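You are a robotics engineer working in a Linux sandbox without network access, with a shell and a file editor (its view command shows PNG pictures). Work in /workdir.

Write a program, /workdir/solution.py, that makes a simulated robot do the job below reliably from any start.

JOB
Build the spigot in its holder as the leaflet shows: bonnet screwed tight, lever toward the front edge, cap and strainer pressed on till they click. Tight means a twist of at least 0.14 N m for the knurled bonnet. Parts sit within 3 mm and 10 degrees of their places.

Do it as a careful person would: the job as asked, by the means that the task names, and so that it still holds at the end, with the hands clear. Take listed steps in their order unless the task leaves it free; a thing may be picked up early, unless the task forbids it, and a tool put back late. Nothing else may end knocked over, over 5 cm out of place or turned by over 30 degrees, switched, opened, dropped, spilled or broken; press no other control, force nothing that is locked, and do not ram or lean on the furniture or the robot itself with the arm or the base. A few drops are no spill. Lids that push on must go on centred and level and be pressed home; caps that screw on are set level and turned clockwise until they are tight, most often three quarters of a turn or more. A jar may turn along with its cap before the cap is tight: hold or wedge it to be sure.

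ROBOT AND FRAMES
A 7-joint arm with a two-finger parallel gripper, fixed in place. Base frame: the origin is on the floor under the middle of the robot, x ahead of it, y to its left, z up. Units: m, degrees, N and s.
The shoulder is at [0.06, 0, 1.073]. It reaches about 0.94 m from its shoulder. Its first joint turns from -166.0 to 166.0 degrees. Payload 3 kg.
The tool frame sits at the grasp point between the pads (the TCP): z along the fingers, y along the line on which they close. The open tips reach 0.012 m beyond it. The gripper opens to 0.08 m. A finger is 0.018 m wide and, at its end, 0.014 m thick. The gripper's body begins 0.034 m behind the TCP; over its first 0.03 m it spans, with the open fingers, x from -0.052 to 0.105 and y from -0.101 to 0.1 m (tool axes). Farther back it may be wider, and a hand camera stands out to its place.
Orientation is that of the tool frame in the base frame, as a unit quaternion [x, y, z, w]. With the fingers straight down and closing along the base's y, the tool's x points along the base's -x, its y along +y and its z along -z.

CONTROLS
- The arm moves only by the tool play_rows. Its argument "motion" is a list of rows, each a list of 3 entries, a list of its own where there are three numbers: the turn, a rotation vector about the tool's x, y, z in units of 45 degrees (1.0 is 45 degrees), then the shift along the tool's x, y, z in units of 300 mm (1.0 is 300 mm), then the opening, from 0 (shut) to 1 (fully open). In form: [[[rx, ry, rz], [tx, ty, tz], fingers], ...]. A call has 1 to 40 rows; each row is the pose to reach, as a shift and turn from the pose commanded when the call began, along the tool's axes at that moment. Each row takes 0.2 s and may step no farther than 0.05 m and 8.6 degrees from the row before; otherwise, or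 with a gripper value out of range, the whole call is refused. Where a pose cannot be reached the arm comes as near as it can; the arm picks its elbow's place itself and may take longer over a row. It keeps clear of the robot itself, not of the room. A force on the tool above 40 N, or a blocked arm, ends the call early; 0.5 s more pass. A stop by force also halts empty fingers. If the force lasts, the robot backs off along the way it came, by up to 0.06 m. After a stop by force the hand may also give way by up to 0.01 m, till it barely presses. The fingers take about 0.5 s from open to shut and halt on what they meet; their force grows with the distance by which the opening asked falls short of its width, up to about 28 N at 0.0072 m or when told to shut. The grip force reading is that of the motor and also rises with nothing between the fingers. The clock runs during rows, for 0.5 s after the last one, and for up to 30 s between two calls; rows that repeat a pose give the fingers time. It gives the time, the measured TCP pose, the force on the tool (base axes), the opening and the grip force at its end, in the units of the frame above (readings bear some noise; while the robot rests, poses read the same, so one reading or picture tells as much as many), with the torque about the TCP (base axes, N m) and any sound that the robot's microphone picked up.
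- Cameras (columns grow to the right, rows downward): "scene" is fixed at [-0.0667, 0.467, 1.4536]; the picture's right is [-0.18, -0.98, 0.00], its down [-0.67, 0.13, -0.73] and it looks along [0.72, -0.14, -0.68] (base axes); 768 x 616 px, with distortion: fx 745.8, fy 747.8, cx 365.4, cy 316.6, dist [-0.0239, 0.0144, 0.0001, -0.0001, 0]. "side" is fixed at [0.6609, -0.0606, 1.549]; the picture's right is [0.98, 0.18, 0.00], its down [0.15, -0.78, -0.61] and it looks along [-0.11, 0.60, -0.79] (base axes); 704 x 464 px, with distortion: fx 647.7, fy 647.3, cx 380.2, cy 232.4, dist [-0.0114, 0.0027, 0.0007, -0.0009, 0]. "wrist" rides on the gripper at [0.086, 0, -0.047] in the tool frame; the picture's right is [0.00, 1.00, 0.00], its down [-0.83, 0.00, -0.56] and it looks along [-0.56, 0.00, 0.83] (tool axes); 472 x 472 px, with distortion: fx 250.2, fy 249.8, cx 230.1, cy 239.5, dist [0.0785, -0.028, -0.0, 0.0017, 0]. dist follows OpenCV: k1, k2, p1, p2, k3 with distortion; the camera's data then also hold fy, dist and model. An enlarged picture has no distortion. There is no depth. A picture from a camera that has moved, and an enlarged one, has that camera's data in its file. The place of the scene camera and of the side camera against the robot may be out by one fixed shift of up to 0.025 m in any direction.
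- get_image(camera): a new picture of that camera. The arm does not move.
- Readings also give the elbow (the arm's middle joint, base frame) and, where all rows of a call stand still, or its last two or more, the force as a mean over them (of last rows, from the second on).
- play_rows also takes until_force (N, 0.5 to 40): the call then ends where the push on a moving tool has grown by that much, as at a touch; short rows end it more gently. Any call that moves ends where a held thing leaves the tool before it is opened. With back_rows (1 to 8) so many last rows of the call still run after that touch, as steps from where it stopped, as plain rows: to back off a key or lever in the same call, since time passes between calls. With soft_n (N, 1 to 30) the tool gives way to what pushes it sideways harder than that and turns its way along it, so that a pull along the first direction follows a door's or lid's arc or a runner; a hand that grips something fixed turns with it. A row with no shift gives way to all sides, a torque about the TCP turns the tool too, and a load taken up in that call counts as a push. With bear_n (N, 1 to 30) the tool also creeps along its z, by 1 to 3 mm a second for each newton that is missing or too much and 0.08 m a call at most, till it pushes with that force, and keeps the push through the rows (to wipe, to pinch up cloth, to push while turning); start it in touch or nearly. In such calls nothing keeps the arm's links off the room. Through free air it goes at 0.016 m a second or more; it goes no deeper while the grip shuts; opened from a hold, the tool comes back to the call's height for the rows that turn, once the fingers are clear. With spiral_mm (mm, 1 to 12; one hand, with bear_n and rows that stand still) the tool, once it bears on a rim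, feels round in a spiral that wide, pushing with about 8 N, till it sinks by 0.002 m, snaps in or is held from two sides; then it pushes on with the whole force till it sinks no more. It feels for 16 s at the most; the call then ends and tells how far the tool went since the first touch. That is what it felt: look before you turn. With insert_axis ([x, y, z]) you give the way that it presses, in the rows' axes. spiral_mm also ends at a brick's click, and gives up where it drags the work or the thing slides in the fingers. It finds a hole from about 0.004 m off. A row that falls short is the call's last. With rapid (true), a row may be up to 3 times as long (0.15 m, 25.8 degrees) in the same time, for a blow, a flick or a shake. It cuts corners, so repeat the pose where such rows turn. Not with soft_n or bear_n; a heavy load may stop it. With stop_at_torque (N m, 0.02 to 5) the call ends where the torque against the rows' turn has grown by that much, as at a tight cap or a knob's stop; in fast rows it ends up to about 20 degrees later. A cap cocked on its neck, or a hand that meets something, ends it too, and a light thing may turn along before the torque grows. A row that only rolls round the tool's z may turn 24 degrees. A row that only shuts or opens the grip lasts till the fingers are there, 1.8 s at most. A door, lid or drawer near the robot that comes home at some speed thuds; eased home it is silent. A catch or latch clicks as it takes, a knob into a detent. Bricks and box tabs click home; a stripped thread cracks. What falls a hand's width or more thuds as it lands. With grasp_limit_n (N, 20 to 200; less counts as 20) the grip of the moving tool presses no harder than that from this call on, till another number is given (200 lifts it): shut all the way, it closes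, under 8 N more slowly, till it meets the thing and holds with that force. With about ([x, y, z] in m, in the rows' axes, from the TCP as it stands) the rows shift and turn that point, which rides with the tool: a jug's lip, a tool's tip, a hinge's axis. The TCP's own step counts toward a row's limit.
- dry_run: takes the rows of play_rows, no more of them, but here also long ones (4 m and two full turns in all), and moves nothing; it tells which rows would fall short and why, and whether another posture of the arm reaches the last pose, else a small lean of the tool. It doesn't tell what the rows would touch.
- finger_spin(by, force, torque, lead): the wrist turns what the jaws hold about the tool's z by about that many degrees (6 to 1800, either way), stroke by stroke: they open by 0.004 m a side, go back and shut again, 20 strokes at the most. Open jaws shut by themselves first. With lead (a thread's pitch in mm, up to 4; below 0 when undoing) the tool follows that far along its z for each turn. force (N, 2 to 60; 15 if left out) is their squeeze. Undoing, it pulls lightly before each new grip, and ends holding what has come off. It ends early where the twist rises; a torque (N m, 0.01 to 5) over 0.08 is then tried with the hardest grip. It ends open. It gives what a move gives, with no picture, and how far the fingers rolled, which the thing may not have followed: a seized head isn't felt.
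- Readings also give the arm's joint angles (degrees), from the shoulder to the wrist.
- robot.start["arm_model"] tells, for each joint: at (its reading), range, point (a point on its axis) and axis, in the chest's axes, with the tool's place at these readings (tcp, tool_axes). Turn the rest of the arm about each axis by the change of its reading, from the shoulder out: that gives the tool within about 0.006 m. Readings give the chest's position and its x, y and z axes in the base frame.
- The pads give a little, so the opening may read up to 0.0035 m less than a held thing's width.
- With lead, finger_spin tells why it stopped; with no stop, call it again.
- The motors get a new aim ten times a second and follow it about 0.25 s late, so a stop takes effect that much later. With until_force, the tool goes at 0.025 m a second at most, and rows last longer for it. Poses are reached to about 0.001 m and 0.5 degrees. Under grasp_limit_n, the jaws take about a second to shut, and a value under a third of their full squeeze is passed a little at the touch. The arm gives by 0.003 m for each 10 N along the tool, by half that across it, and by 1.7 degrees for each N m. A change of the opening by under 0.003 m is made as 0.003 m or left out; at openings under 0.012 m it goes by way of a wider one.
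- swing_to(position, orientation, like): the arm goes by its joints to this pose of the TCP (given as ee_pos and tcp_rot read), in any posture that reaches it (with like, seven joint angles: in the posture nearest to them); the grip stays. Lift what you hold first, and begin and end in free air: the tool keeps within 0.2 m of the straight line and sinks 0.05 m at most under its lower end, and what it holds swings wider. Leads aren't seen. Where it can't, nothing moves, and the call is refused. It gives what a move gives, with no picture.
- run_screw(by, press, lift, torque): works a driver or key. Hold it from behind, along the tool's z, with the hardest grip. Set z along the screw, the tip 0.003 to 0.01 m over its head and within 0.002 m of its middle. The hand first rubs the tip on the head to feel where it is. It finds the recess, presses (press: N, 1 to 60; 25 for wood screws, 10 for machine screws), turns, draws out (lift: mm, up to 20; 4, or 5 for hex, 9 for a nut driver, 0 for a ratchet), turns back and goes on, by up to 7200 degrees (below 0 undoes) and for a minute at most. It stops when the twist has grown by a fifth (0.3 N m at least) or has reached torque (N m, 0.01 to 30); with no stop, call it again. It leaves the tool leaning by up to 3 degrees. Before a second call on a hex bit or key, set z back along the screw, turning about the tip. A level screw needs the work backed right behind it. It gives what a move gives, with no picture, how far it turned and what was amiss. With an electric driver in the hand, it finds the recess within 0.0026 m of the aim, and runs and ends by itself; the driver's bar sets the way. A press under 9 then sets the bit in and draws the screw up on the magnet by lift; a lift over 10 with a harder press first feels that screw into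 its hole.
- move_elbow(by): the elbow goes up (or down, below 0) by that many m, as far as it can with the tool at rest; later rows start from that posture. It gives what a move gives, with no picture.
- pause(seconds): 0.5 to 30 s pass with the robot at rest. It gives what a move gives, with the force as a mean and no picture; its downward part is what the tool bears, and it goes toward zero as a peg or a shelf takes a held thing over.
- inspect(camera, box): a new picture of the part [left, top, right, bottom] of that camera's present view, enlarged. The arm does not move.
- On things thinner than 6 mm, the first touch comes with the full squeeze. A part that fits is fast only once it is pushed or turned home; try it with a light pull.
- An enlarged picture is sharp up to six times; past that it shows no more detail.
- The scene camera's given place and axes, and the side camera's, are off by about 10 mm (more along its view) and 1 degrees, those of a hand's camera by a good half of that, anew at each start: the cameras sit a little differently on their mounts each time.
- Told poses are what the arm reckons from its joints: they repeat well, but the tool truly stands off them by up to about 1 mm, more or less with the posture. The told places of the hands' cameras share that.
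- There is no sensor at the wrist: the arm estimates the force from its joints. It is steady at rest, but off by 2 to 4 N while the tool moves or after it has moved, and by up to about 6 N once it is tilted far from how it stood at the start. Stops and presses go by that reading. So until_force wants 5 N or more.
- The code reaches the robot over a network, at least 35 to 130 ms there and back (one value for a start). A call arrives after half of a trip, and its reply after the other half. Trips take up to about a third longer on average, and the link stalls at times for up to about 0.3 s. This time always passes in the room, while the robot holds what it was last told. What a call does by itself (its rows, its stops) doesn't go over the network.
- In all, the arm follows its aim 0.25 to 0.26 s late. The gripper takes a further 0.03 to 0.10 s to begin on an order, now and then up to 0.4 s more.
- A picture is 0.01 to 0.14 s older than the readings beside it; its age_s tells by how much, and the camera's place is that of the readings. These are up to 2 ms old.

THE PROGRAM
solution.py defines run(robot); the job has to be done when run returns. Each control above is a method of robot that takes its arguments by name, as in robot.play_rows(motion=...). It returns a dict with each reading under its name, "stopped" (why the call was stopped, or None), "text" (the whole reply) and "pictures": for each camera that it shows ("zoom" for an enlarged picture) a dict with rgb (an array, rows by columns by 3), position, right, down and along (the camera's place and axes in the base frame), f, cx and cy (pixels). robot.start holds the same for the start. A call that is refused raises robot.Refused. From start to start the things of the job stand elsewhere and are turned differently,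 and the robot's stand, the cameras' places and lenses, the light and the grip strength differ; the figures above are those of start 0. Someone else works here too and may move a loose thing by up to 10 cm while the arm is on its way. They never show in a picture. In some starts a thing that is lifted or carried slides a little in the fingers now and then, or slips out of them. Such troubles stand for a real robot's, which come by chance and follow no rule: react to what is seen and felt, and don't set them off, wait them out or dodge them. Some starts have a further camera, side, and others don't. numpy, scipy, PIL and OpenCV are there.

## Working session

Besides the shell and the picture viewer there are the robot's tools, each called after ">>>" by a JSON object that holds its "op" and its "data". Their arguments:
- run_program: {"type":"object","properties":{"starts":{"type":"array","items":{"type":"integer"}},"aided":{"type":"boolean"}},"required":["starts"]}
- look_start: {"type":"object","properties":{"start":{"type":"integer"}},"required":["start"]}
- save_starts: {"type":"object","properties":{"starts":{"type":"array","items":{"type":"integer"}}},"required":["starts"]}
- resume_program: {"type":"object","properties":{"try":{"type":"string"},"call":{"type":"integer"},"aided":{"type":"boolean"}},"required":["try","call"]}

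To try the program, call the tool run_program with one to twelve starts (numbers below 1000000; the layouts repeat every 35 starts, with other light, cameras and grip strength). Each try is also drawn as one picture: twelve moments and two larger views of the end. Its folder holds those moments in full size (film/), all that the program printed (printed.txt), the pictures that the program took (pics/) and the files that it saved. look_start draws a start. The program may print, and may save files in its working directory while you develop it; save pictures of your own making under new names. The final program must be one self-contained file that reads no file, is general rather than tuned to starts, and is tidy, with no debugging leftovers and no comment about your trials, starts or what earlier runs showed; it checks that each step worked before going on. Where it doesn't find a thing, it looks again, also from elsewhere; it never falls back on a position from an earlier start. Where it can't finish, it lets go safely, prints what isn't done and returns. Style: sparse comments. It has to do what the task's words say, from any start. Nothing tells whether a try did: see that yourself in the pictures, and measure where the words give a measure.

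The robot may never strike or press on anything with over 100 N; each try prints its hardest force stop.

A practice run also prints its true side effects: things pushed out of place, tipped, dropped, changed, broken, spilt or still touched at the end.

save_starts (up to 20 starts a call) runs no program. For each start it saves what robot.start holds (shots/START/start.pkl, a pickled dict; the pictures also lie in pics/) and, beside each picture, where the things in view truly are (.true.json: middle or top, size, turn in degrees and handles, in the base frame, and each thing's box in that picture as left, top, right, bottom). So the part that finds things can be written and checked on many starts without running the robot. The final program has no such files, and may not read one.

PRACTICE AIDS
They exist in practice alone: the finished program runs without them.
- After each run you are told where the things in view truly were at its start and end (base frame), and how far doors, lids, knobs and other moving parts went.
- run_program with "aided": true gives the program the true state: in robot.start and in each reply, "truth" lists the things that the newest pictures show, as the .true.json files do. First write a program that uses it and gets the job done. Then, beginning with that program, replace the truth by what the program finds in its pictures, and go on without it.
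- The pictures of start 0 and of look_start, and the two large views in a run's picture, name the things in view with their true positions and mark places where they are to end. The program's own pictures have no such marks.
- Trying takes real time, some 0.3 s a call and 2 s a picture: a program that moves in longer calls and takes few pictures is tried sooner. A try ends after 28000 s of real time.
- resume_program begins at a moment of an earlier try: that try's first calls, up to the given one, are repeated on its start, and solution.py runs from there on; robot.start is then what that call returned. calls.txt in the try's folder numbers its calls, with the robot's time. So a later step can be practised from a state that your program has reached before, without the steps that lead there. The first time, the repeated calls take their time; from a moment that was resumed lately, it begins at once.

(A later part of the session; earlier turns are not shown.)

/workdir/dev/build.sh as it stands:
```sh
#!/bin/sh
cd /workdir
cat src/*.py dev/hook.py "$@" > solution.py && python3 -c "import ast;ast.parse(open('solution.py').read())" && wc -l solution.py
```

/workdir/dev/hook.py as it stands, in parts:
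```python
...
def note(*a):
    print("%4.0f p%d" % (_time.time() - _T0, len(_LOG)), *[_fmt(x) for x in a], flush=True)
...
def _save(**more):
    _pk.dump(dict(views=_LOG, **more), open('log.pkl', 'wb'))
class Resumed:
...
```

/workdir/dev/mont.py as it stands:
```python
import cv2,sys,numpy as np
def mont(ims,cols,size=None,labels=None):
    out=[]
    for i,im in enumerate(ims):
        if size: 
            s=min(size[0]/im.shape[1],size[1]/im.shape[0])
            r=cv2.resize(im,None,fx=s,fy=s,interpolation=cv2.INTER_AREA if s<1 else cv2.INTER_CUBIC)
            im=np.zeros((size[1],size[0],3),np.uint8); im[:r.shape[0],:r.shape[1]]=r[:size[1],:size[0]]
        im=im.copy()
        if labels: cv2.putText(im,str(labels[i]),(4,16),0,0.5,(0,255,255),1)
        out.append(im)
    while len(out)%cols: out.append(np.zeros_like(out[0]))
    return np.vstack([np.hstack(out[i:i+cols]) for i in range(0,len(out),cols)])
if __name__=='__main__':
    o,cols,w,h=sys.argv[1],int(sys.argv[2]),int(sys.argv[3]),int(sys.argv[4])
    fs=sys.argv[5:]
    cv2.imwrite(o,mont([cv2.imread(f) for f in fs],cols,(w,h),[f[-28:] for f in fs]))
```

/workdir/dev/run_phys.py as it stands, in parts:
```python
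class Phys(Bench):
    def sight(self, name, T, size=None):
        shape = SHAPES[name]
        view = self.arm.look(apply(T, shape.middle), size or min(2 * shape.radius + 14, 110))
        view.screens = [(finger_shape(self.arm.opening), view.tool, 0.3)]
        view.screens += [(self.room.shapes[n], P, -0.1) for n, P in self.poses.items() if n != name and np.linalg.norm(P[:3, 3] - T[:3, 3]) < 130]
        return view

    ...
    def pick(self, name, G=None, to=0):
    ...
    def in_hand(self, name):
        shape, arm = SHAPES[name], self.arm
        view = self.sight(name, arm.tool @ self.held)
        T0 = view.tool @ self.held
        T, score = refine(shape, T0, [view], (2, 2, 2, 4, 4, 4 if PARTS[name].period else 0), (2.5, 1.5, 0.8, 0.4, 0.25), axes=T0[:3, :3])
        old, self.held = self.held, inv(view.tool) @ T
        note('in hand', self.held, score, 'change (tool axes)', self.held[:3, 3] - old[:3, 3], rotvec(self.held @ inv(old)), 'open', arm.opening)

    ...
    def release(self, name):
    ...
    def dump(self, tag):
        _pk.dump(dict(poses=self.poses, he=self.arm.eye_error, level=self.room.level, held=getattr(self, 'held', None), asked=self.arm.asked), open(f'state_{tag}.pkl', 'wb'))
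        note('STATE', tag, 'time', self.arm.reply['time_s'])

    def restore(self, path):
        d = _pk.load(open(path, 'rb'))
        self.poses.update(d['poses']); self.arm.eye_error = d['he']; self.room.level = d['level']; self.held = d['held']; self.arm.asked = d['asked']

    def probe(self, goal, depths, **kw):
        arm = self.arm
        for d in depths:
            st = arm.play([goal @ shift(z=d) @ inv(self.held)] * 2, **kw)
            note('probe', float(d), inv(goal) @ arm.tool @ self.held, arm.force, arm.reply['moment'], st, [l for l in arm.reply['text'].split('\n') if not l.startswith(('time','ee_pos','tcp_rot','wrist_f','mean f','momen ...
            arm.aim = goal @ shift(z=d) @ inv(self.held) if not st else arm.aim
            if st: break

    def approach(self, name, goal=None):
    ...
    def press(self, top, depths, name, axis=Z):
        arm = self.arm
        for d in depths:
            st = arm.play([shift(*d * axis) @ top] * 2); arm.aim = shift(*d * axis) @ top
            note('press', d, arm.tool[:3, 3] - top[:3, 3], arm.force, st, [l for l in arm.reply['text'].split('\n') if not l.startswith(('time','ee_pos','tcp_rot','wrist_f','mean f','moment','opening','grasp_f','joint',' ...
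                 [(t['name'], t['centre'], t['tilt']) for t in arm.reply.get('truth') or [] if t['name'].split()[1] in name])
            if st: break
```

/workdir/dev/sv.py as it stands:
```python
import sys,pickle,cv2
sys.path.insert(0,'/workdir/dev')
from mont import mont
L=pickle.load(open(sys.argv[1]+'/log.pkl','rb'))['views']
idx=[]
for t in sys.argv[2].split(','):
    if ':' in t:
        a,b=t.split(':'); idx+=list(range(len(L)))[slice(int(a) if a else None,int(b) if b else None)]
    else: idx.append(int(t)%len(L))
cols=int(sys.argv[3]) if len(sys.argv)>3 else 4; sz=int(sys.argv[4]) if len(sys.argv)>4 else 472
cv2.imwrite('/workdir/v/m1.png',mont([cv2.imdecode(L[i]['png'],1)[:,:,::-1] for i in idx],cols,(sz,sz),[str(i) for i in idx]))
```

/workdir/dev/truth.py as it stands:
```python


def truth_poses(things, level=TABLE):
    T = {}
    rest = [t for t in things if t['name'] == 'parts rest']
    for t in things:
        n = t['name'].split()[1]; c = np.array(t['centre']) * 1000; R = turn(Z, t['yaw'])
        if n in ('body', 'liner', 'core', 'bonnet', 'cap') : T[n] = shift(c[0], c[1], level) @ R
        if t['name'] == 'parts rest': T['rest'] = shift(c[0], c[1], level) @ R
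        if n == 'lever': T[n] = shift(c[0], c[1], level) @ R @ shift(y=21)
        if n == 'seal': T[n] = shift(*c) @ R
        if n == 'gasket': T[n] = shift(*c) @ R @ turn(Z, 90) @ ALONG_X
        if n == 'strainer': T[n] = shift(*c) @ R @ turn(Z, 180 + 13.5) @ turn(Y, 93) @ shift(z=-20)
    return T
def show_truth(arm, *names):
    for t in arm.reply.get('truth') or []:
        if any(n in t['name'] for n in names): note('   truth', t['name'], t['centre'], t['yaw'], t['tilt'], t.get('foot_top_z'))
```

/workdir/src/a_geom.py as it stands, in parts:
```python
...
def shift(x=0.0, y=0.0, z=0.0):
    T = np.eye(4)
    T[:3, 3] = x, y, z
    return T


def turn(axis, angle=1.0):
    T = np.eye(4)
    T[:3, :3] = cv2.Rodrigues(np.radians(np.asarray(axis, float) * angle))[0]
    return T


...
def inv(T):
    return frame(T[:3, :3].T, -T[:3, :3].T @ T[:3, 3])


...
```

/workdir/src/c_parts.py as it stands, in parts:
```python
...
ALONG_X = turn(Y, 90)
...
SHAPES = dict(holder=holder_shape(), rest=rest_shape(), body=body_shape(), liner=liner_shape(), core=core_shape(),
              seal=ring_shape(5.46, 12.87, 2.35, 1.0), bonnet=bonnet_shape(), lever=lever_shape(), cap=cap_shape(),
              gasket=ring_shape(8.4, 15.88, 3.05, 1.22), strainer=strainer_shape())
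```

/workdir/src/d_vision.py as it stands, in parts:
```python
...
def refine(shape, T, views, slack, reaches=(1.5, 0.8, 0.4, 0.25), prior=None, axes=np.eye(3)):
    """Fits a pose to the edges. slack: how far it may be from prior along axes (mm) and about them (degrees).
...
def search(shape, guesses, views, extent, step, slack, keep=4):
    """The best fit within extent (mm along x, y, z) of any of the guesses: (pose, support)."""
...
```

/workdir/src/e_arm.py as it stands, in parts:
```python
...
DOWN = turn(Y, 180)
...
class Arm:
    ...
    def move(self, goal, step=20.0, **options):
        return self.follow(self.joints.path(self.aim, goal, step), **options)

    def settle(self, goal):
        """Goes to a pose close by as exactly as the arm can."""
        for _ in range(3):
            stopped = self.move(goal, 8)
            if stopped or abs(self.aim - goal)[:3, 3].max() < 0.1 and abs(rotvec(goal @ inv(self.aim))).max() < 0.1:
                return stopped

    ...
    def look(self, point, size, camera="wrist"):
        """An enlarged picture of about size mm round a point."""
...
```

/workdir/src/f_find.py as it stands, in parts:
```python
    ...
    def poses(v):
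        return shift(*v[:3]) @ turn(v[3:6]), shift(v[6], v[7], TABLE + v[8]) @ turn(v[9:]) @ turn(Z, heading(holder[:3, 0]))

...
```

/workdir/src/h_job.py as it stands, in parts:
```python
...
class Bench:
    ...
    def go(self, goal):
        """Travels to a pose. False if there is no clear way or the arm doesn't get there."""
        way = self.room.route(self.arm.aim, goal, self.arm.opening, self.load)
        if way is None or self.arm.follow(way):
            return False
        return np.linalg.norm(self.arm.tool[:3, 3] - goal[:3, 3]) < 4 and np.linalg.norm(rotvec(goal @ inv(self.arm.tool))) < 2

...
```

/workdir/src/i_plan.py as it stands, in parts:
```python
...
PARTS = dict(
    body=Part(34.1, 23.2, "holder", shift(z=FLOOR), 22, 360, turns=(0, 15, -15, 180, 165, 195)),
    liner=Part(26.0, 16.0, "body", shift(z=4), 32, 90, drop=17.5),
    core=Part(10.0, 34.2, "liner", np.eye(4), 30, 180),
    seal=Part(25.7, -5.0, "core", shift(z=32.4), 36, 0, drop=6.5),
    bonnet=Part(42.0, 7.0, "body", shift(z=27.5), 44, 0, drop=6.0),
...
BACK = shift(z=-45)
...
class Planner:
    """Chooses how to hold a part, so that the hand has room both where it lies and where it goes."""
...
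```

View /workdir/v/m1.png

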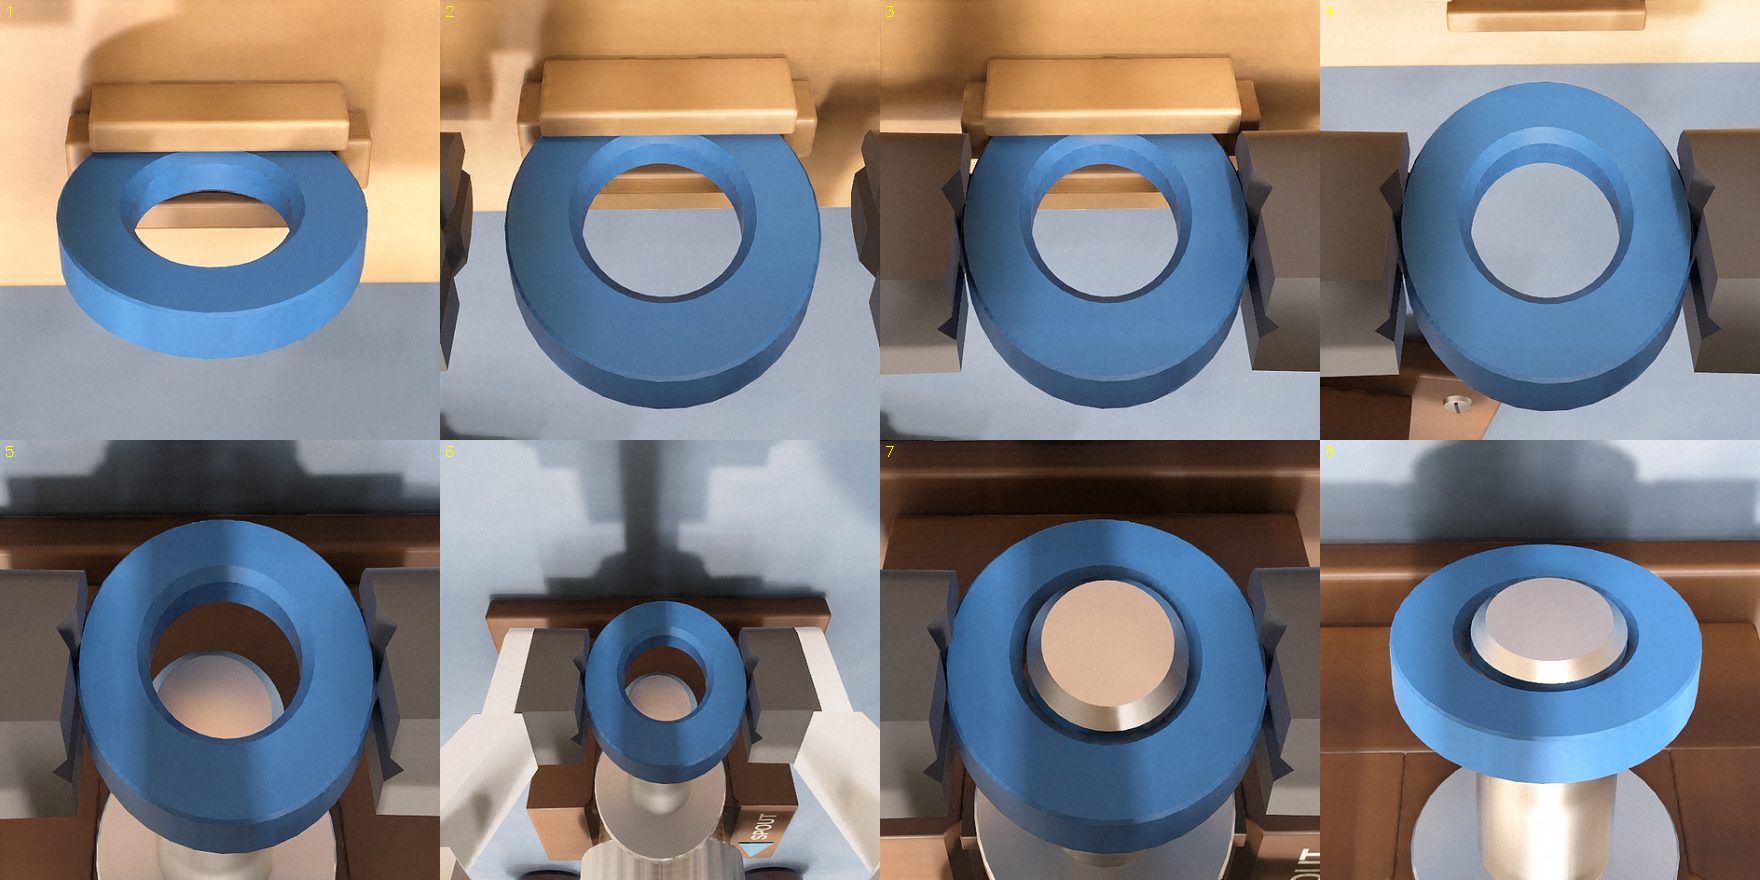

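```bash
cd /workdir && tail -1 runs/027_start0/calls.txt; cat > dev/r1.py <<'EOF'


def run(robot):
    b = Phys(Resumed(robot, '/workdir/shots/0/start.pkl')); b.planner = Planner(b.room)
    try:
        b.restore('/workdir/runs/027_start0/state_gasket.pkl')
        arm = b.arm; H = b.poses['holder']
        arm.look(H[:3,3]+85*Z, 60)
        B = b.poses['body'] = H @ shift(-2, 0, 34.1)
        for n, z in ('bonnet', 27.5), ('core', 4), ('lever', 48.6), ('cap', 61): b.poses[n] = B @ shift(z=z)
        view = b.sight('body', B, 120)
        B, sc = refine(SHAPES['body'], B, [view], (1, 1, .3, 0, 0, 2)); note('body', inv(H) @ B, sc); b.poses['body'] = B
        top = B @ shift(33.15 + 9, 0, 17.55 + 3.3) @ DOWN
        arm.asked = 20
        ax = B[:3, 0]
        note(b.go(shift(*38 * ax) @ top)); arm.settle(shift(*31 * ax) @ top)
        b.sight('gasket', b.poses['gasket'], 70)
        b.press(top, [28, 26, 24, 22, 20, 18, 15, 12, 9, 6, 3, 0, -2, -4, -6, -8, -10, -12], ('gasket', 'body'), ax)
        b.sight('gasket', b.poses['gasket'], 70)
        arm.move(shift(*8 * ax) @ top); arm.move(arm.aim @ BACK)
        b.poses['gasket'] = B @ PARTS['gasket'].seat
        b.dump('gasket')
        R = b.poses['rest']
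        b.poses['strainer'] = R @ shift(0, -56, 17) @ turn(Y, 93) @ shift(z=-20)
        G = shift(z=10) @ inv(ALONG_X) @ turn(Z, 180) @ DOWN @ shift(z=-5.8)
        b.pick('strainer', G); b.dump('strainer')
    finally:
        _save()
EOF
dev/build.sh dev/truth.py dev/run_phys.py dev/r1.py
```

```text
326 517.1 s inspect
1176 solution.py
```

>>> {"op": "resume_program", "data": {"try": "runs/027_start0", "call": 326, "aided": true}}

```text
start 0: the program ran to its end; ended at 560 s after 39 calls; force stops 0; side effects: spigot strainer is still touched; picture: runs/028_start0/film.png
truly, at the start (base frame, m): spigot body middle [0.444, 0.559, 0.758], turned 1.0 degrees; valve liner middle [0.666, 0.426, 0.755], turned 46.0 degrees; valve core middle [0.471, 0.409, 0.773], turned 50.0 degrees; stem seal middle [0.716, 0.389, 0.755], turned -30.0 degrees; spigot lever middle [0.52, 0.323, 0.746], turned -6.0 degrees; shank gasket middle [0.688, 0.341, 0.762], turned -120.0 degrees; knurled bonnet middle [0.524, 0.61, 0.75], turned -38.0 degrees; stem cap middle [0.528, 0.395, 0.748], turned -14.0 degrees; mesh strainer middle [0.663, 0.289, 0.757], turned 136.0 degrees
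truly, at the end (base frame, m): spigot body middle [0.592, 0.475, 0.792], turned -45.0 degrees; spigot lever middle [0.576, 0.462, 0.829], turned -52.0 degrees; shank gasket middle [0.613, 0.454, 0.792], turned -135.0 degrees; knurled bonnet middle [0.592, 0.475, 0.812], turned -45.0 degrees; stem cap middle [0.593, 0.475, 0.843], turned -150.0 degrees; mesh strainer middle [0.664, 0.291, 0.782], turned 157.0 degrees; parts rest middle [0.688, 0.341, 0.748], turned -30.0 degrees; berry infuser middle [0.856, 0.085, 0.763], turned -45.0 degrees; ginger infuser middle [0.983, 0.212, 0.763], turned -45.0 degrees; trial jar middle [0.917, 0.023, 0.787], turned -45.0 degrees; trial jar middle [0.981, 0.087, 0.787], turned -45.0 degrees; spigot leaflet middle [0.768, 0.691, 0.873], turned -31.0 degrees
0.443, 0.792], 90)]
  51 p3 press 12 [8.76, -7.71, 0.22] [2.4, -3.4, -0.3] None [] [('spigot body', [0.592, 0.475, 0.792], 0), ('shank gasket', [0.622, 0.445, 0.792], 90)]
  53 p3 press 9 [6.66, -6.31, 0.32] [2.6, -2.6, -0.9] None [] [('spigot body', [0.592, 0.475, 0.792], 0), ('shank gasket', [0.62, 0.447, 0.792], 90)]
  55 p3 press 6 [4.26, -3.81, 0.02] [2.5, -2.4, -0.7] None [] [('spigot body', [0.592, 0.475, 0.792], 0), ('shank gasket', [0.618, 0.449, 0.792], 90)]
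  58 p3 press 3 [2.26, -2.21, -0.08] [2.1, -2.9, -1.0] None [] [('spigot body', [0.592, 0.475, 0.792], 0), ('shank gasket', [0.616, 0.451, 0.792], 90)]
  60 p3 press 0 [0.86, 0.09, 0.22] [2.2, -2.3, -0.9] None [] [('spigot body', [0.592, 0.475, 0.792], 0), ('shank gasket', [0.614, 0.453, 0.792], 90)]
  62 p3 press -2 [-0.34, 0.39, -0.18] [3.1, -3.8, -1.1] None [] [('spigot body', [0.592, 0.475, 0.792], 0), ('shank gasket', [0.613, 0.454, 0.792], 90)]
  65 p3 press -4 [-0.44, 0.39, -0.18] [7.1, -5.4, -1.4] None [] [('spigot body', [0.592, 0.475, 0.792], 0), ('shank gasket', [0.613, 0.454, 0.792], 90)]
  67 p3 press -6 [-0.44, 0.39, -0.18] [8.2, -7.4, -1.4] None [] [('spigot body', [0.592, 0.475, 0.792], 0), ('shank gasket', [0.613, 0.454, 0.792], 90)]
  70 p3 press -8 [-0.44, 0.29, -0.08] [11.9, -8.8, -1.8] None [] [('spigot body', [0.592, 0.475, 0.792], 0), ('shank gasket', [0.613, 0.454, 0.792], 90)]
  72 p3 press -10 [-0.54, 0.29, -0.08] [14.1, -12.8, -1.6] None [] [('spigot body', [0.592, 0.475, 0.792], 0), ('shank gasket', [0.613, 0.454, 0.792], 90)]
  74 p3 press -12 [-0.54, 0.29, -0.08] [15.3, -14.7, -1.5] None [] [('spigot body', [0.592, 0.475, 0.792], 0), ('shank gasket', [0.613, 0.454, 0.792], 90)]
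  77 p4 STATE gasket time 546.40
  80 p4 go True G [-5.80 -0.00 10.00 | z 1.000 0.000 -0.000 yaw -33.7]
  81 p5 strainer lies [646.44 299.03 758.62 | z 0.877 -0.476 -0.056 yaw 149.2] 0.50 vs truth [-0.94 0.23 5.04 | -1.90 0.22 0.03]
  82 p5 down None [2.1, -2.3, -1.4]
  83 p6 second look [0.68 -0.12 -0.24 | 0.10 -1.09 -0.00] 0.41 tool off [-0.20 -0.22 0.23 | 0.06 0.17 0.18]
  84 p6 grip 22.00 28.00 [2.1, -1.6, -1.3] expected [-10.06 0.38 6.21 | z 1.000 -0.001 -0.016 yaw 3.8]
  85 p7 in hand [-10.62 -0.26 6.49 | z 1.000 0.015 -0.009 yaw 6.8] 0.67 change (tool axes) [-0.56, -0.65, 0.27] [0.01, -0.41, 0.94] open 22.00
  87 p8 in hand [-10.70 -0.24 6.52 | z 1.000 0.014 -0.008 yaw 7.4] 0.64 change (tool axes) [-0.08, 0.03, 0.04] [0.0, -0.04, -0.05] open 22.00
  87 p8 STATE strainer time 559.60
```

```bash
cd /workdir && cat runs/028_start0/printed.txt | cut -c1-230;  python3 dev/sv.py runs/028_start0 1: 4 440
```

```text
  30 p2 body [-2.14 -0.63 34.23 | 0.00 0.00 -0.10] 0.72
  33 p2 True
  36 p3 press 28 [20.36, -19.51, 0.22] [1.9, -3.1, 0.2] None [] [('spigot body', [0.593, 0.474, 0.792], 0), ('shank gasket', [0.633, 0.435, 0.792], 93)]
  37 p3 press 26 [18.86, -18.51, 0.12] [2.9, -3.7, -0.6] None [] [('spigot body', [0.593, 0.474, 0.792], 0), ('shank gasket', [0.632, 0.435, 0.792], 90)]
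  39 p3 press 24 [17.06, -17.11, 0.22] [3.0, -3.8, -0.8] None [] [('spigot body', [0.593, 0.475, 0.792], 0), ('shank gasket', [0.631, 0.436, 0.792], 90)]
  41 p3 press 22 [16.16, -15.81, 0.22] [3.0, -4.0, -0.6] None [] [('spigot body', [0.593, 0.475, 0.792], 0), ('shank gasket', [0.63, 0.438, 0.792], 90)]
  44 p3 press 20 [14.36, -14.51, 0.32] [2.5, -3.5, -0.5] None [] [('spigot body', [0.592, 0.475, 0.792], 0), ('shank gasket', [0.628, 0.439, 0.792], 90)]
  46 p3 press 18 [12.66, -12.51, 0.42] [2.6, -3.5, -0.2] None [] [('spigot body', [0.592, 0.475, 0.792], 0), ('shank gasket', [0.626, 0.44, 0.792], 90)]
  48 p3 press 15 [10.86, -10.61, 0.22] [2.5, -3.3, -0.1] None [] [('spigot body', [0.592, 0.475, 0.792], 0), ('shank gasket', [0.624, 0.443, 0.792], 90)]
  51 p3 press 12 [8.76, -7.71, 0.22] [2.4, -3.4, -0.3] None [] [('spigot body', [0.592, 0.475, 0.792], 0), ('shank gasket', [0.622, 0.445, 0.792], 90)]
  53 p3 press 9 [6.66, -6.31, 0.32] [2.6, -2.6, -0.9] None [] [('spigot body', [0.592, 0.475, 0.792], 0), ('shank gasket', [0.62, 0.447, 0.792], 90)]
  55 p3 press 6 [4.26, -3.81, 0.02] [2.5, -2.4, -0.7] None [] [('spigot body', [0.592, 0.475, 0.792], 0), ('shank gasket', [0.618, 0.449, 0.792], 90)]
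  58 p3 press 3 [2.26, -2.21, -0.08] [2.1, -2.9, -1.0] None [] [('spigot body', [0.592, 0.475, 0.792], 0), ('shank gasket', [0.616, 0.451, 0.792], 90)]
  60 p3 press 0 [0.86, 0.09, 0.22] [2.2, -2.3, -0.9] None [] [('spigot body', [0.592, 0.475, 0.792], 0), ('shank gasket', [0.614, 0.453, 0.792], 90)]
  62 p3 press -2 [-0.34, 0.39, -0.18] [3.1, -3.8, -1.1] None [] [('spigot body', [0.592, 0.475, 0.792], 0), ('shank gasket', [0.613, 0.454, 0.792], 90)]
  65 p3 press -4 [-0.44, 0.39, -0.18] [7.1, -5.4, -1.4] None [] [('spigot body', [0.592, 0.475, 0.792], 0), ('shank gasket', [0.613, 0.454, 0.792], 90)]
  67 p3 press -6 [-0.44, 0.39, -0.18] [8.2, -7.4, -1.4] None [] [('spigot body', [0.592, 0.475, 0.792], 0), ('shank gasket', [0.613, 0.454, 0.792], 90)]
  70 p3 press -8 [-0.44, 0.29, -0.08] [11.9, -8.8, -1.8] None [] [('spigot body', [0.592, 0.475, 0.792], 0), ('shank gasket', [0.613, 0.454, 0.792], 90)]
  72 p3 press -10 [-0.54, 0.29, -0.08] [14.1, -12.8, -1.6] None [] [('spigot body', [0.592, 0.475, 0.792], 0), ('shank gasket', [0.613, 0.454, 0.792], 90)]
  74 p3 press -12 [-0.54, 0.29, -0.08] [15.3, -14.7, -1.5] None [] [('spigot body', [0.592, 0.475, 0.792], 0), ('shank gasket', [0.613, 0.454, 0.792], 90)]
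  77 p4 STATE gasket time 546.40
  80 p4 go True G [-5.80 -0.00 10.00 | z 1.000 0.000 -0.000 yaw -33.7]
  81 p5 strainer lies [646.44 299.03 758.62 | z 0.877 -0.476 -0.056 yaw 149.2] 0.50 vs truth [-0.94 0.23 5.04 | -1.90 0.22 0.03]
  82 p5 down None [2.1, -2.3, -1.4]
  83 p6 second look [0.68 -0.12 -0.24 | 0.10 -1.09 -0.00] 0.41 tool off [-0.20 -0.22 0.23 | 0.06 0.17 0.18]
  84 p6 grip 22.00 28.00 [2.1, -1.6, -1.3] expected [-10.06 0.38 6.21 | z 1.000 -0.001 -0.016 yaw 3.8]
  85 p7 in hand [-10.62 -0.26 6.49 | z 1.000 0.015 -0.009 yaw 6.8] 0.67 change (tool axes) [-0.56, -0.65, 0.27] [0.01, -0.41, 0.94] open 22.00
  87 p8 in hand [-10.70 -0.24 6.52 | z 1.000 0.014 -0.008 yaw 7.4] 0.64 change (tool axes) [-0.08, 0.03, 0.04] [0.0, -0.04, -0.05] open 22.00
  87 p8 STATE strainer time 559.60
```

View /workdir/v/m1.png

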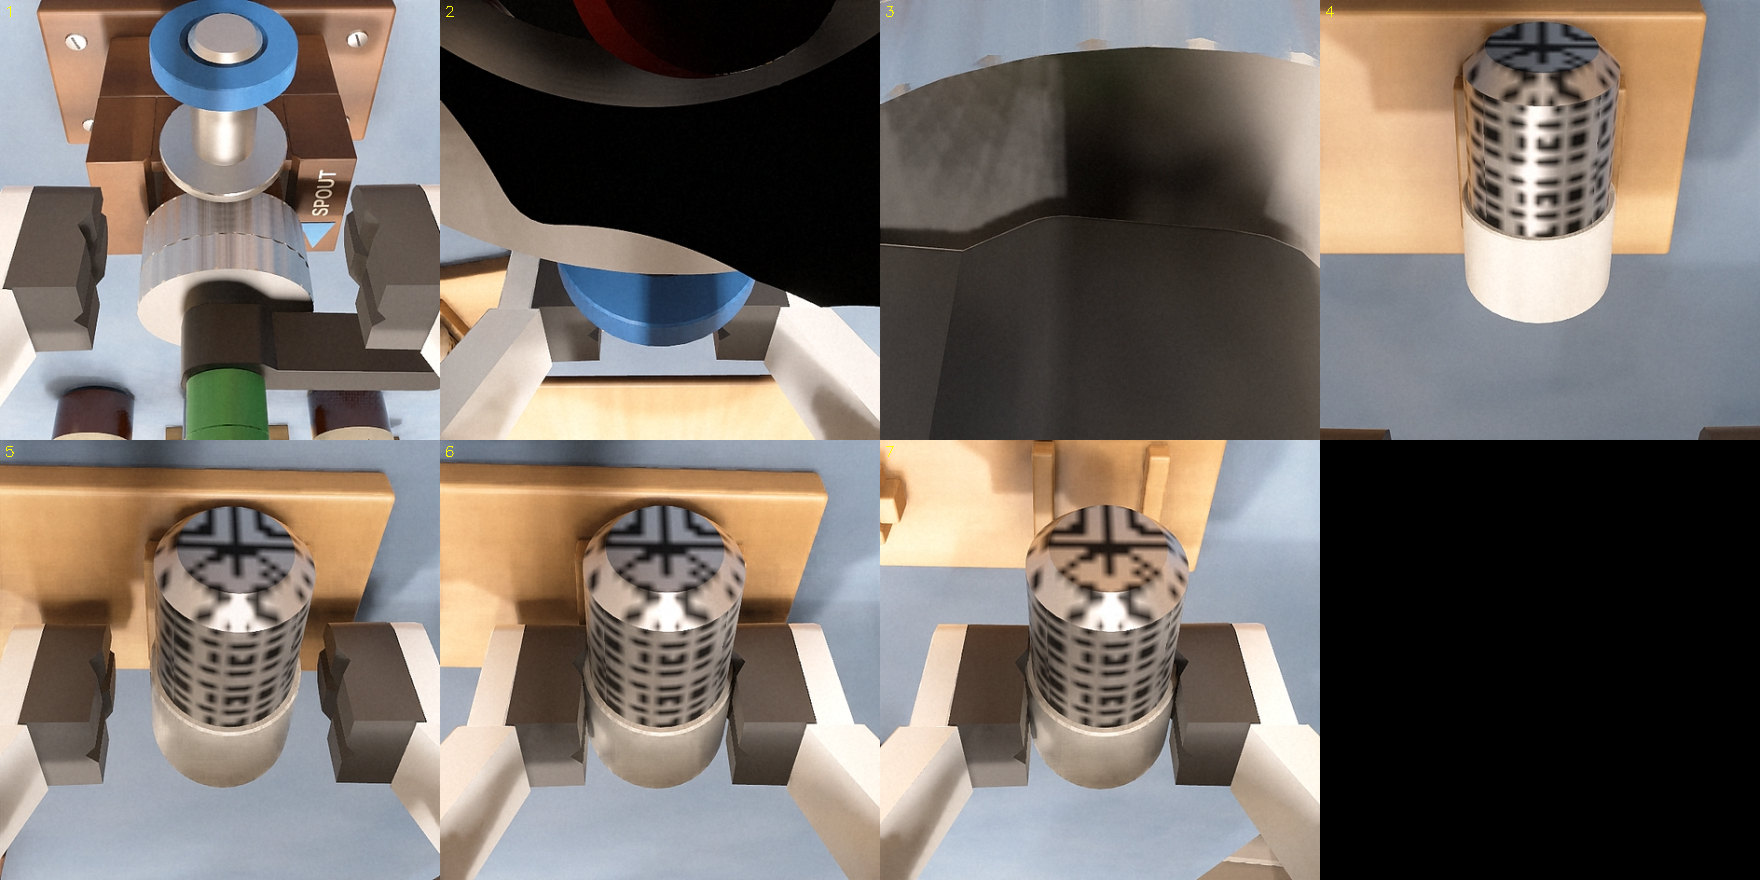

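```bash
cd /workdir && tail -1 runs/028_start0/calls.txt; cat > dev/r1.py <<'EOF'


def run(robot):
    b = Phys(Resumed(robot, '/workdir/shots/0/start.pkl')); b.planner = Planner(b.room)
    try:
        b.restore('/workdir/runs/028_start0/state_strainer.pkl')
        arm = b.arm; H = b.poses['holder']
        arm.look(H[:3,3]+85*Z, 60)
        B = b.poses['body']; ax = B[:3, 0]
        goal = B @ PARTS['strainer'].seat
        goal = min((goal @ turn(Z, a) for a in range(0, 360, 2)), key=lambda T: (T @ inv(b.held))[2, 2])
        goal = b.approach('strainer', goal); b.dump('above')
        for d in [16, 14, 12, 10, 8, 7, 6, 5, 4, 3, 2, 1, 0, -1, -2, -4, -6, -8]:
            b.probe(goal, [d]); show_truth(arm, 'strainer')
            if 'heard' in arm.reply: note(arm.reply['heard']); break
        b.in_hand('strainer'); show_truth(arm, 'strainer', 'body')
        b.poses['strainer'] = arm.tool @ b.held
        arm.move(shift(*4*ax) @ arm.tool, 2); note(arm.force); show_truth(arm, 'strainer', 'body', 'gasket')
        b.release('strainer'); b.dump('strainer')
        view = b.sight('body', B, 130)
        B, sc = search(SHAPES['body'], [B], [view], (3,3,0), 1, (1, 1, .3, 0, 0, 2)); note('body', inv(H) @ B, sc, inv(B) @ b.poses['strainer'])
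    finally:
        _save()
EOF
dev/build.sh dev/truth.py dev/run_phys.py dev/r1.py
```

```text
365 559.6 s inspect
1171 solution.py
```

>>> {"op": "resume_program", "data": {"try": "runs/028_start0", "call": 365, "aided": true}}

```text
start 0: the program ran to its end; ended at 583 s after 26 calls; force stops 0; side effects: none; picture: runs/029_start0/film.png
truly, at the start (base frame, m): spigot body middle [0.444, 0.559, 0.758], turned 1.0 degrees; valve liner middle [0.666, 0.426, 0.755], turned 46.0 degrees; valve core middle [0.471, 0.409, 0.773], turned 50.0 degrees; stem seal middle [0.716, 0.389, 0.755], turned -30.0 degrees; spigot lever middle [0.52, 0.323, 0.746], turned -6.0 degrees; shank gasket middle [0.688, 0.341, 0.762], turned -120.0 degrees; knurled bonnet middle [0.524, 0.61, 0.75], turned -38.0 degrees; stem cap middle [0.528, 0.395, 0.748], turned -14.0 degrees; mesh strainer middle [0.663, 0.289, 0.757], turned 136.0 degrees
truly, at the end (base frame, m): spigot body middle [0.595, 0.472, 0.792], turned -44.0 degrees; spigot lever middle [0.578, 0.46, 0.829], turned -51.0 degrees; shank gasket middle [0.616, 0.451, 0.792], turned -135.0 degrees; knurled bonnet middle [0.595, 0.472, 0.812], turned -44.0 degrees; stem cap middle [0.594, 0.473, 0.843], turned -149.0 degrees; mesh strainer middle [0.643, 0.426, 0.792], turned 51.0 degrees; parts rest middle [0.688, 0.341, 0.748], turned -30.0 degrees; spigot leaflet middle [0.768, 0.691, 0.873], turned -31.0 degrees; gift bottle middle [0.37, 0.691, 0.812], turned -45.0 degrees; gift bottle middle [0.43, 0.751, 0.812], turned -20.0 degrees; gift bottle middle [0.31, 0.631, 0.812], turned -70.0 degrees; mint infuser middle [0.919, 0.148, 0.763], turned -45.0 degrees; berry infuser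 middle [0.856, 0.085, 0.763], turned -45.0 degrees; ginger infuser middle [0.983, 0.212, 0.763], turned -45.0 degrees
6.00 [-0.43 -0.50 6.01 | 0.26 0.01 0.04] [1.1, -2.1, -0.8] [0.25, 0.01, 0.07] None []
  62 p3    truth mesh strainer [0.643, 0.423, 0.792] 162.00 90 [0.78, 0.804]
  63 p3 probe 5.00 [-0.53 0.77 5.30 | 0.26 0.01 0.04] [0.7, -2.2, -0.5] [0.18, -0.04, 0.05] None []
  63 p3    truth mesh strainer [0.644, 0.424, 0.792] 161.00 90 [0.78, 0.804]
  64 p3 probe 4.00 [-0.23 -0.29 4.67 | 0.26 0.01 0.04] [0.6, -2.2, -0.4] [0.14, -0.06, 0.16] None []
  64 p3    truth mesh strainer [0.643, 0.424, 0.792] 161.00 90 [0.78, 0.804]
  66 p3 probe 3.00 [-0.33 0.35 3.32 | 0.26 0.01 0.04] [0.7, -2.1, -0.5] [0.24, -0.01, 0.05] None []
  66 p3    truth mesh strainer [0.642, 0.425, 0.792] 161.00 90 [0.78, 0.804]
  68 p3 probe 2.00 [-0.33 -0.36 2.48 | 0.26 0.01 0.04] [0.7, -2.3, -0.3] [0.26, -0.11, 0.04] None []
  68 p3    truth mesh strainer [0.641, 0.425, 0.792] 161.00 91 [0.78, 0.804]
  71 p3 probe 1.00 [-0.35 -0.09 1.33 | 0.26 0.11 -0.01] [1.8, -3.9, -0.1] [0.36, -0.05, 0.04] None []
  71 p3    truth mesh strainer [0.64, 0.426, 0.792] 153.00 91 [0.78, 0.804]
  73 p3 probe 0.00 [-0.48 -0.01 0.96 | 0.26 0.26 0.05] [2.3, -5.0, 0.0] [0.39, -0.05, 0.03] None []
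  73 p3    truth mesh strainer [0.64, 0.427, 0.792] 152.00 91 [0.78, 0.804]
  75 p3 probe -1.00 [-0.48 -0.01 0.82 | 0.26 0.26 0.05] [2.5, -5.3, 0.1] [0.39, -0.04, 0.06] None []
  75 p3    truth mesh strainer [0.64, 0.427, 0.792] 151.00 91 [0.78, 0.804]
  78 p3 probe -2.00 [-0.59 -0.19 0.18 | 0.37 0.31 0.16] [3.8, -4.6, 0.0] [0.49, -0.02, 0.03] None ['heard: snap']
  78 p3    truth mesh strainer [0.64, 0.427, 0.792] 145.00 91 [0.781, 0.804]
  78 p3 snap
  79 p4 in hand [-10.59 -0.26 6.49 | z 1.000 0.012 -0.013 yaw 4.8] 0.66 change (tool axes) [0.01, -0.0, 0.03] [-0.0, 0.09, -0.14] open 22.00
  79 p4    truth spigot body [0.592, 0.475, 0.792] -45.00 0 [0.774, 0.81]
  79 p4    truth mesh strainer [0.64, 0.427, 0.792] 145.00 91 [0.781, 0.804]
  83 p4 [0.6, -2.4, -2.2]
  83 p4    truth spigot body [0.595, 0.472, 0.792] -45.00 1 [0.773, 0.811]
  83 p4    truth shank gasket [0.616, 0.451, 0.792] -121.00 89 [0.775, 0.809]
  83 p4    truth mesh strainer [0.642, 0.425, 0.793] 138.00 90 [0.781, 0.804]
  85 p4 released [2.1, -3.4, -0.9] []
  87 p5 strainer in holder [44.64 -0.06 52.40 | z 1.000 -0.011 -0.004 yaw 132.6] 0.14
  87 p5    truth mesh strainer [0.643, 0.426, 0.792] 51.00 90 [0.78, 0.804]
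  87 p5 STATE strainer time 583.20
  88 p6 body [0.51 -0.21 34.18 | 0.00 0.00 0.32] 0.60 [44.13 -0.10 18.22 | z 1.000 -0.017 -0.004 yaw 132.3]
```

```bash
cd /workdir && cat runs/029_start0/printed.txt | cut -c1-230;  python3 dev/sv.py runs/029_start0 1: 3 500
```

```text
  53 p1 go True
  54 p2 in hand [-10.61 -0.26 6.46 | z 1.000 0.014 -0.011 yaw 5.4] 0.66 change (tool axes) [0.09, -0.03, -0.07] [-0.0, 0.2, -0.01] open 22.00
  54 p3 base [-0.21 -0.01 0.13 | 0.00 0.00 -0.07] 0.53
  55 p3 before [-0.43 0.30 17.96 | 0.26 0.01 0.04] [-0.1, -3.2, -0.7]
  55 p3 STATE above time 564.10
  56 p3 probe 16.00 [-0.43 0.58 16.41 | 0.26 0.01 0.04] [0.2, -2.8, -0.9] [0.29, -0.08, -0.02] None []
  56 p3    truth mesh strainer [0.652, 0.416, 0.792] 162.00 90 [0.781, 0.804]
  57 p3 probe 14.00 [-0.63 0.30 14.57 | 0.26 0.01 0.04] [0.8, -2.8, -0.6] [0.28, -0.11, -0.04] None []
  57 p3    truth mesh strainer [0.65, 0.417, 0.792] 161.00 90 [0.781, 0.804]
  58 p3 probe 12.00 [-0.63 -0.06 12.23 | 0.26 0.01 0.04] [0.4, -2.7, -0.4] [0.3, 0.0, -0.02] None []
  58 p3    truth mesh strainer [0.648, 0.419, 0.792] 162.00 90 [0.781, 0.804]
  59 p3 probe 10.00 [-0.53 0.36 10.68 | 0.26 0.01 0.04] [0.7, -2.5, -0.7] [0.3, -0.02, 0.06] None []
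  59 p3    truth mesh strainer [0.647, 0.42, 0.792] 162.00 90 [0.781, 0.804]
  60 p3 probe 8.00 [-0.43 0.07 8.27 | 0.26 0.01 0.04] [1.2, -2.2, -0.4] [0.29, -0.07, -0.02] None []
  60 p3    truth mesh strainer [0.645, 0.422, 0.792] 161.00 90 [0.781, 0.804]
  61 p3 probe 7.00 [-0.43 0.28 6.79 | 0.26 0.01 0.04] [1.2, -2.2, -0.5] [0.28, -0.04, 0.03] None []
  61 p3    truth mesh strainer [0.644, 0.423, 0.792] 161.00 90 [0.781, 0.804]
  62 p3 probe 6.00 [-0.43 -0.50 6.01 | 0.26 0.01 0.04] [1.1, -2.1, -0.8] [0.25, 0.01, 0.07] None []
  62 p3    truth mesh strainer [0.643, 0.423, 0.792] 162.00 90 [0.78, 0.804]
  63 p3 probe 5.00 [-0.53 0.77 5.30 | 0.26 0.01 0.04] [0.7, -2.2, -0.5] [0.18, -0.04, 0.05] None []
  63 p3    truth mesh strainer [0.644, 0.424, 0.792] 161.00 90 [0.78, 0.804]
  64 p3 probe 4.00 [-0.23 -0.29 4.67 | 0.26 0.01 0.04] [0.6, -2.2, -0.4] [0.14, -0.06, 0.16] None []
  64 p3    truth mesh strainer [0.643, 0.424, 0.792] 161.00 90 [0.78, 0.804]
  66 p3 probe 3.00 [-0.33 0.35 3.32 | 0.26 0.01 0.04] [0.7, -2.1, -0.5] [0.24, -0.01, 0.05] None []
  66 p3    truth mesh strainer [0.642, 0.425, 0.792] 161.00 90 [0.78, 0.804]
  68 p3 probe 2.00 [-0.33 -0.36 2.48 | 0.26 0.01 0.04] [0.7, -2.3, -0.3] [0.26, -0.11, 0.04] None []
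  68 p3    truth mesh strainer [0.641, 0.425, 0.792] 161.00 91 [0.78, 0.804]
  71 p3 probe 1.00 [-0.35 -0.09 1.33 | 0.26 0.11 -0.01] [1.8, -3.9, -0.1] [0.36, -0.05, 0.04] None []
  71 p3    truth mesh strainer [0.64, 0.426, 0.792] 153.00 91 [0.78, 0.804]
  73 p3 probe 0.00 [-0.48 -0.01 0.96 | 0.26 0.26 0.05] [2.3, -5.0, 0.0] [0.39, -0.05, 0.03] None []
  73 p3    truth mesh strainer [0.64, 0.427, 0.792] 152.00 91 [0.78, 0.804]
  75 p3 probe -1.00 [-0.48 -0.01 0.82 | 0.26 0.26 0.05] [2.5, -5.3, 0.1] [0.39, -0.04, 0.06] None []
  75 p3    truth mesh strainer [0.64, 0.427, 0.792] 151.00 91 [0.78, 0.804]
  78 p3 probe -2.00 [-0.59 -0.19 0.18 | 0.37 0.31 0.16] [3.8, -4.6, 0.0] [0.49, -0.02, 0.03] None ['heard: snap']
  78 p3    truth mesh strainer [0.64, 0.427, 0.792] 145.00 91 [0.781, 0.804]
  78 p3 snap
  79 p4 in hand [-10.59 -0.26 6.49 | z 1.000 0.012 -0.013 yaw 4.8] 0.66 change (tool axes) [0.01, -0.0, 0.03] [-0.0, 0.09, -0.14] open 22.00
  79 p4    truth spigot body [0.592, 0.475, 0.792] -45.00 0 [0.774, 0.81]
  79 p4    truth mesh strainer [0.64, 0.427, 0.792] 145.00 91 [0.781, 0.804]
  83 p4 [0.6, -2.4, -2.2]
  83 p4    truth spigot body [0.595, 0.472, 0.792] -45.00 1 [0.773, 0.811]
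  83 p4    truth shank gasket [0.616, 0.451, 0.792] -121.00 89 [0.775, 0.809]
  83 p4    truth mesh strainer [0.642, 0.425, 0.793] 138.00 90 [0.781, 0.804]
  85 p4 released [2.1, -3.4, -0.9] []
  87 p5 strainer in holder [44.64 -0.06 52.40 | z 1.000 -0.011 -0.004 yaw 132.6] 0.14
  87 p5    truth mesh strainer [0.643, 0.426, 0.792] 51.00 90 [0.78, 0.804]
  87 p5 STATE strainer time 583.20
  88 p6 body [0.51 -0.21 34.18 | 0.00 0.00 0.32] 0.60 [44.13 -0.10 18.22 | z 1.000 -0.017 -0.004 yaw 132.3]
```

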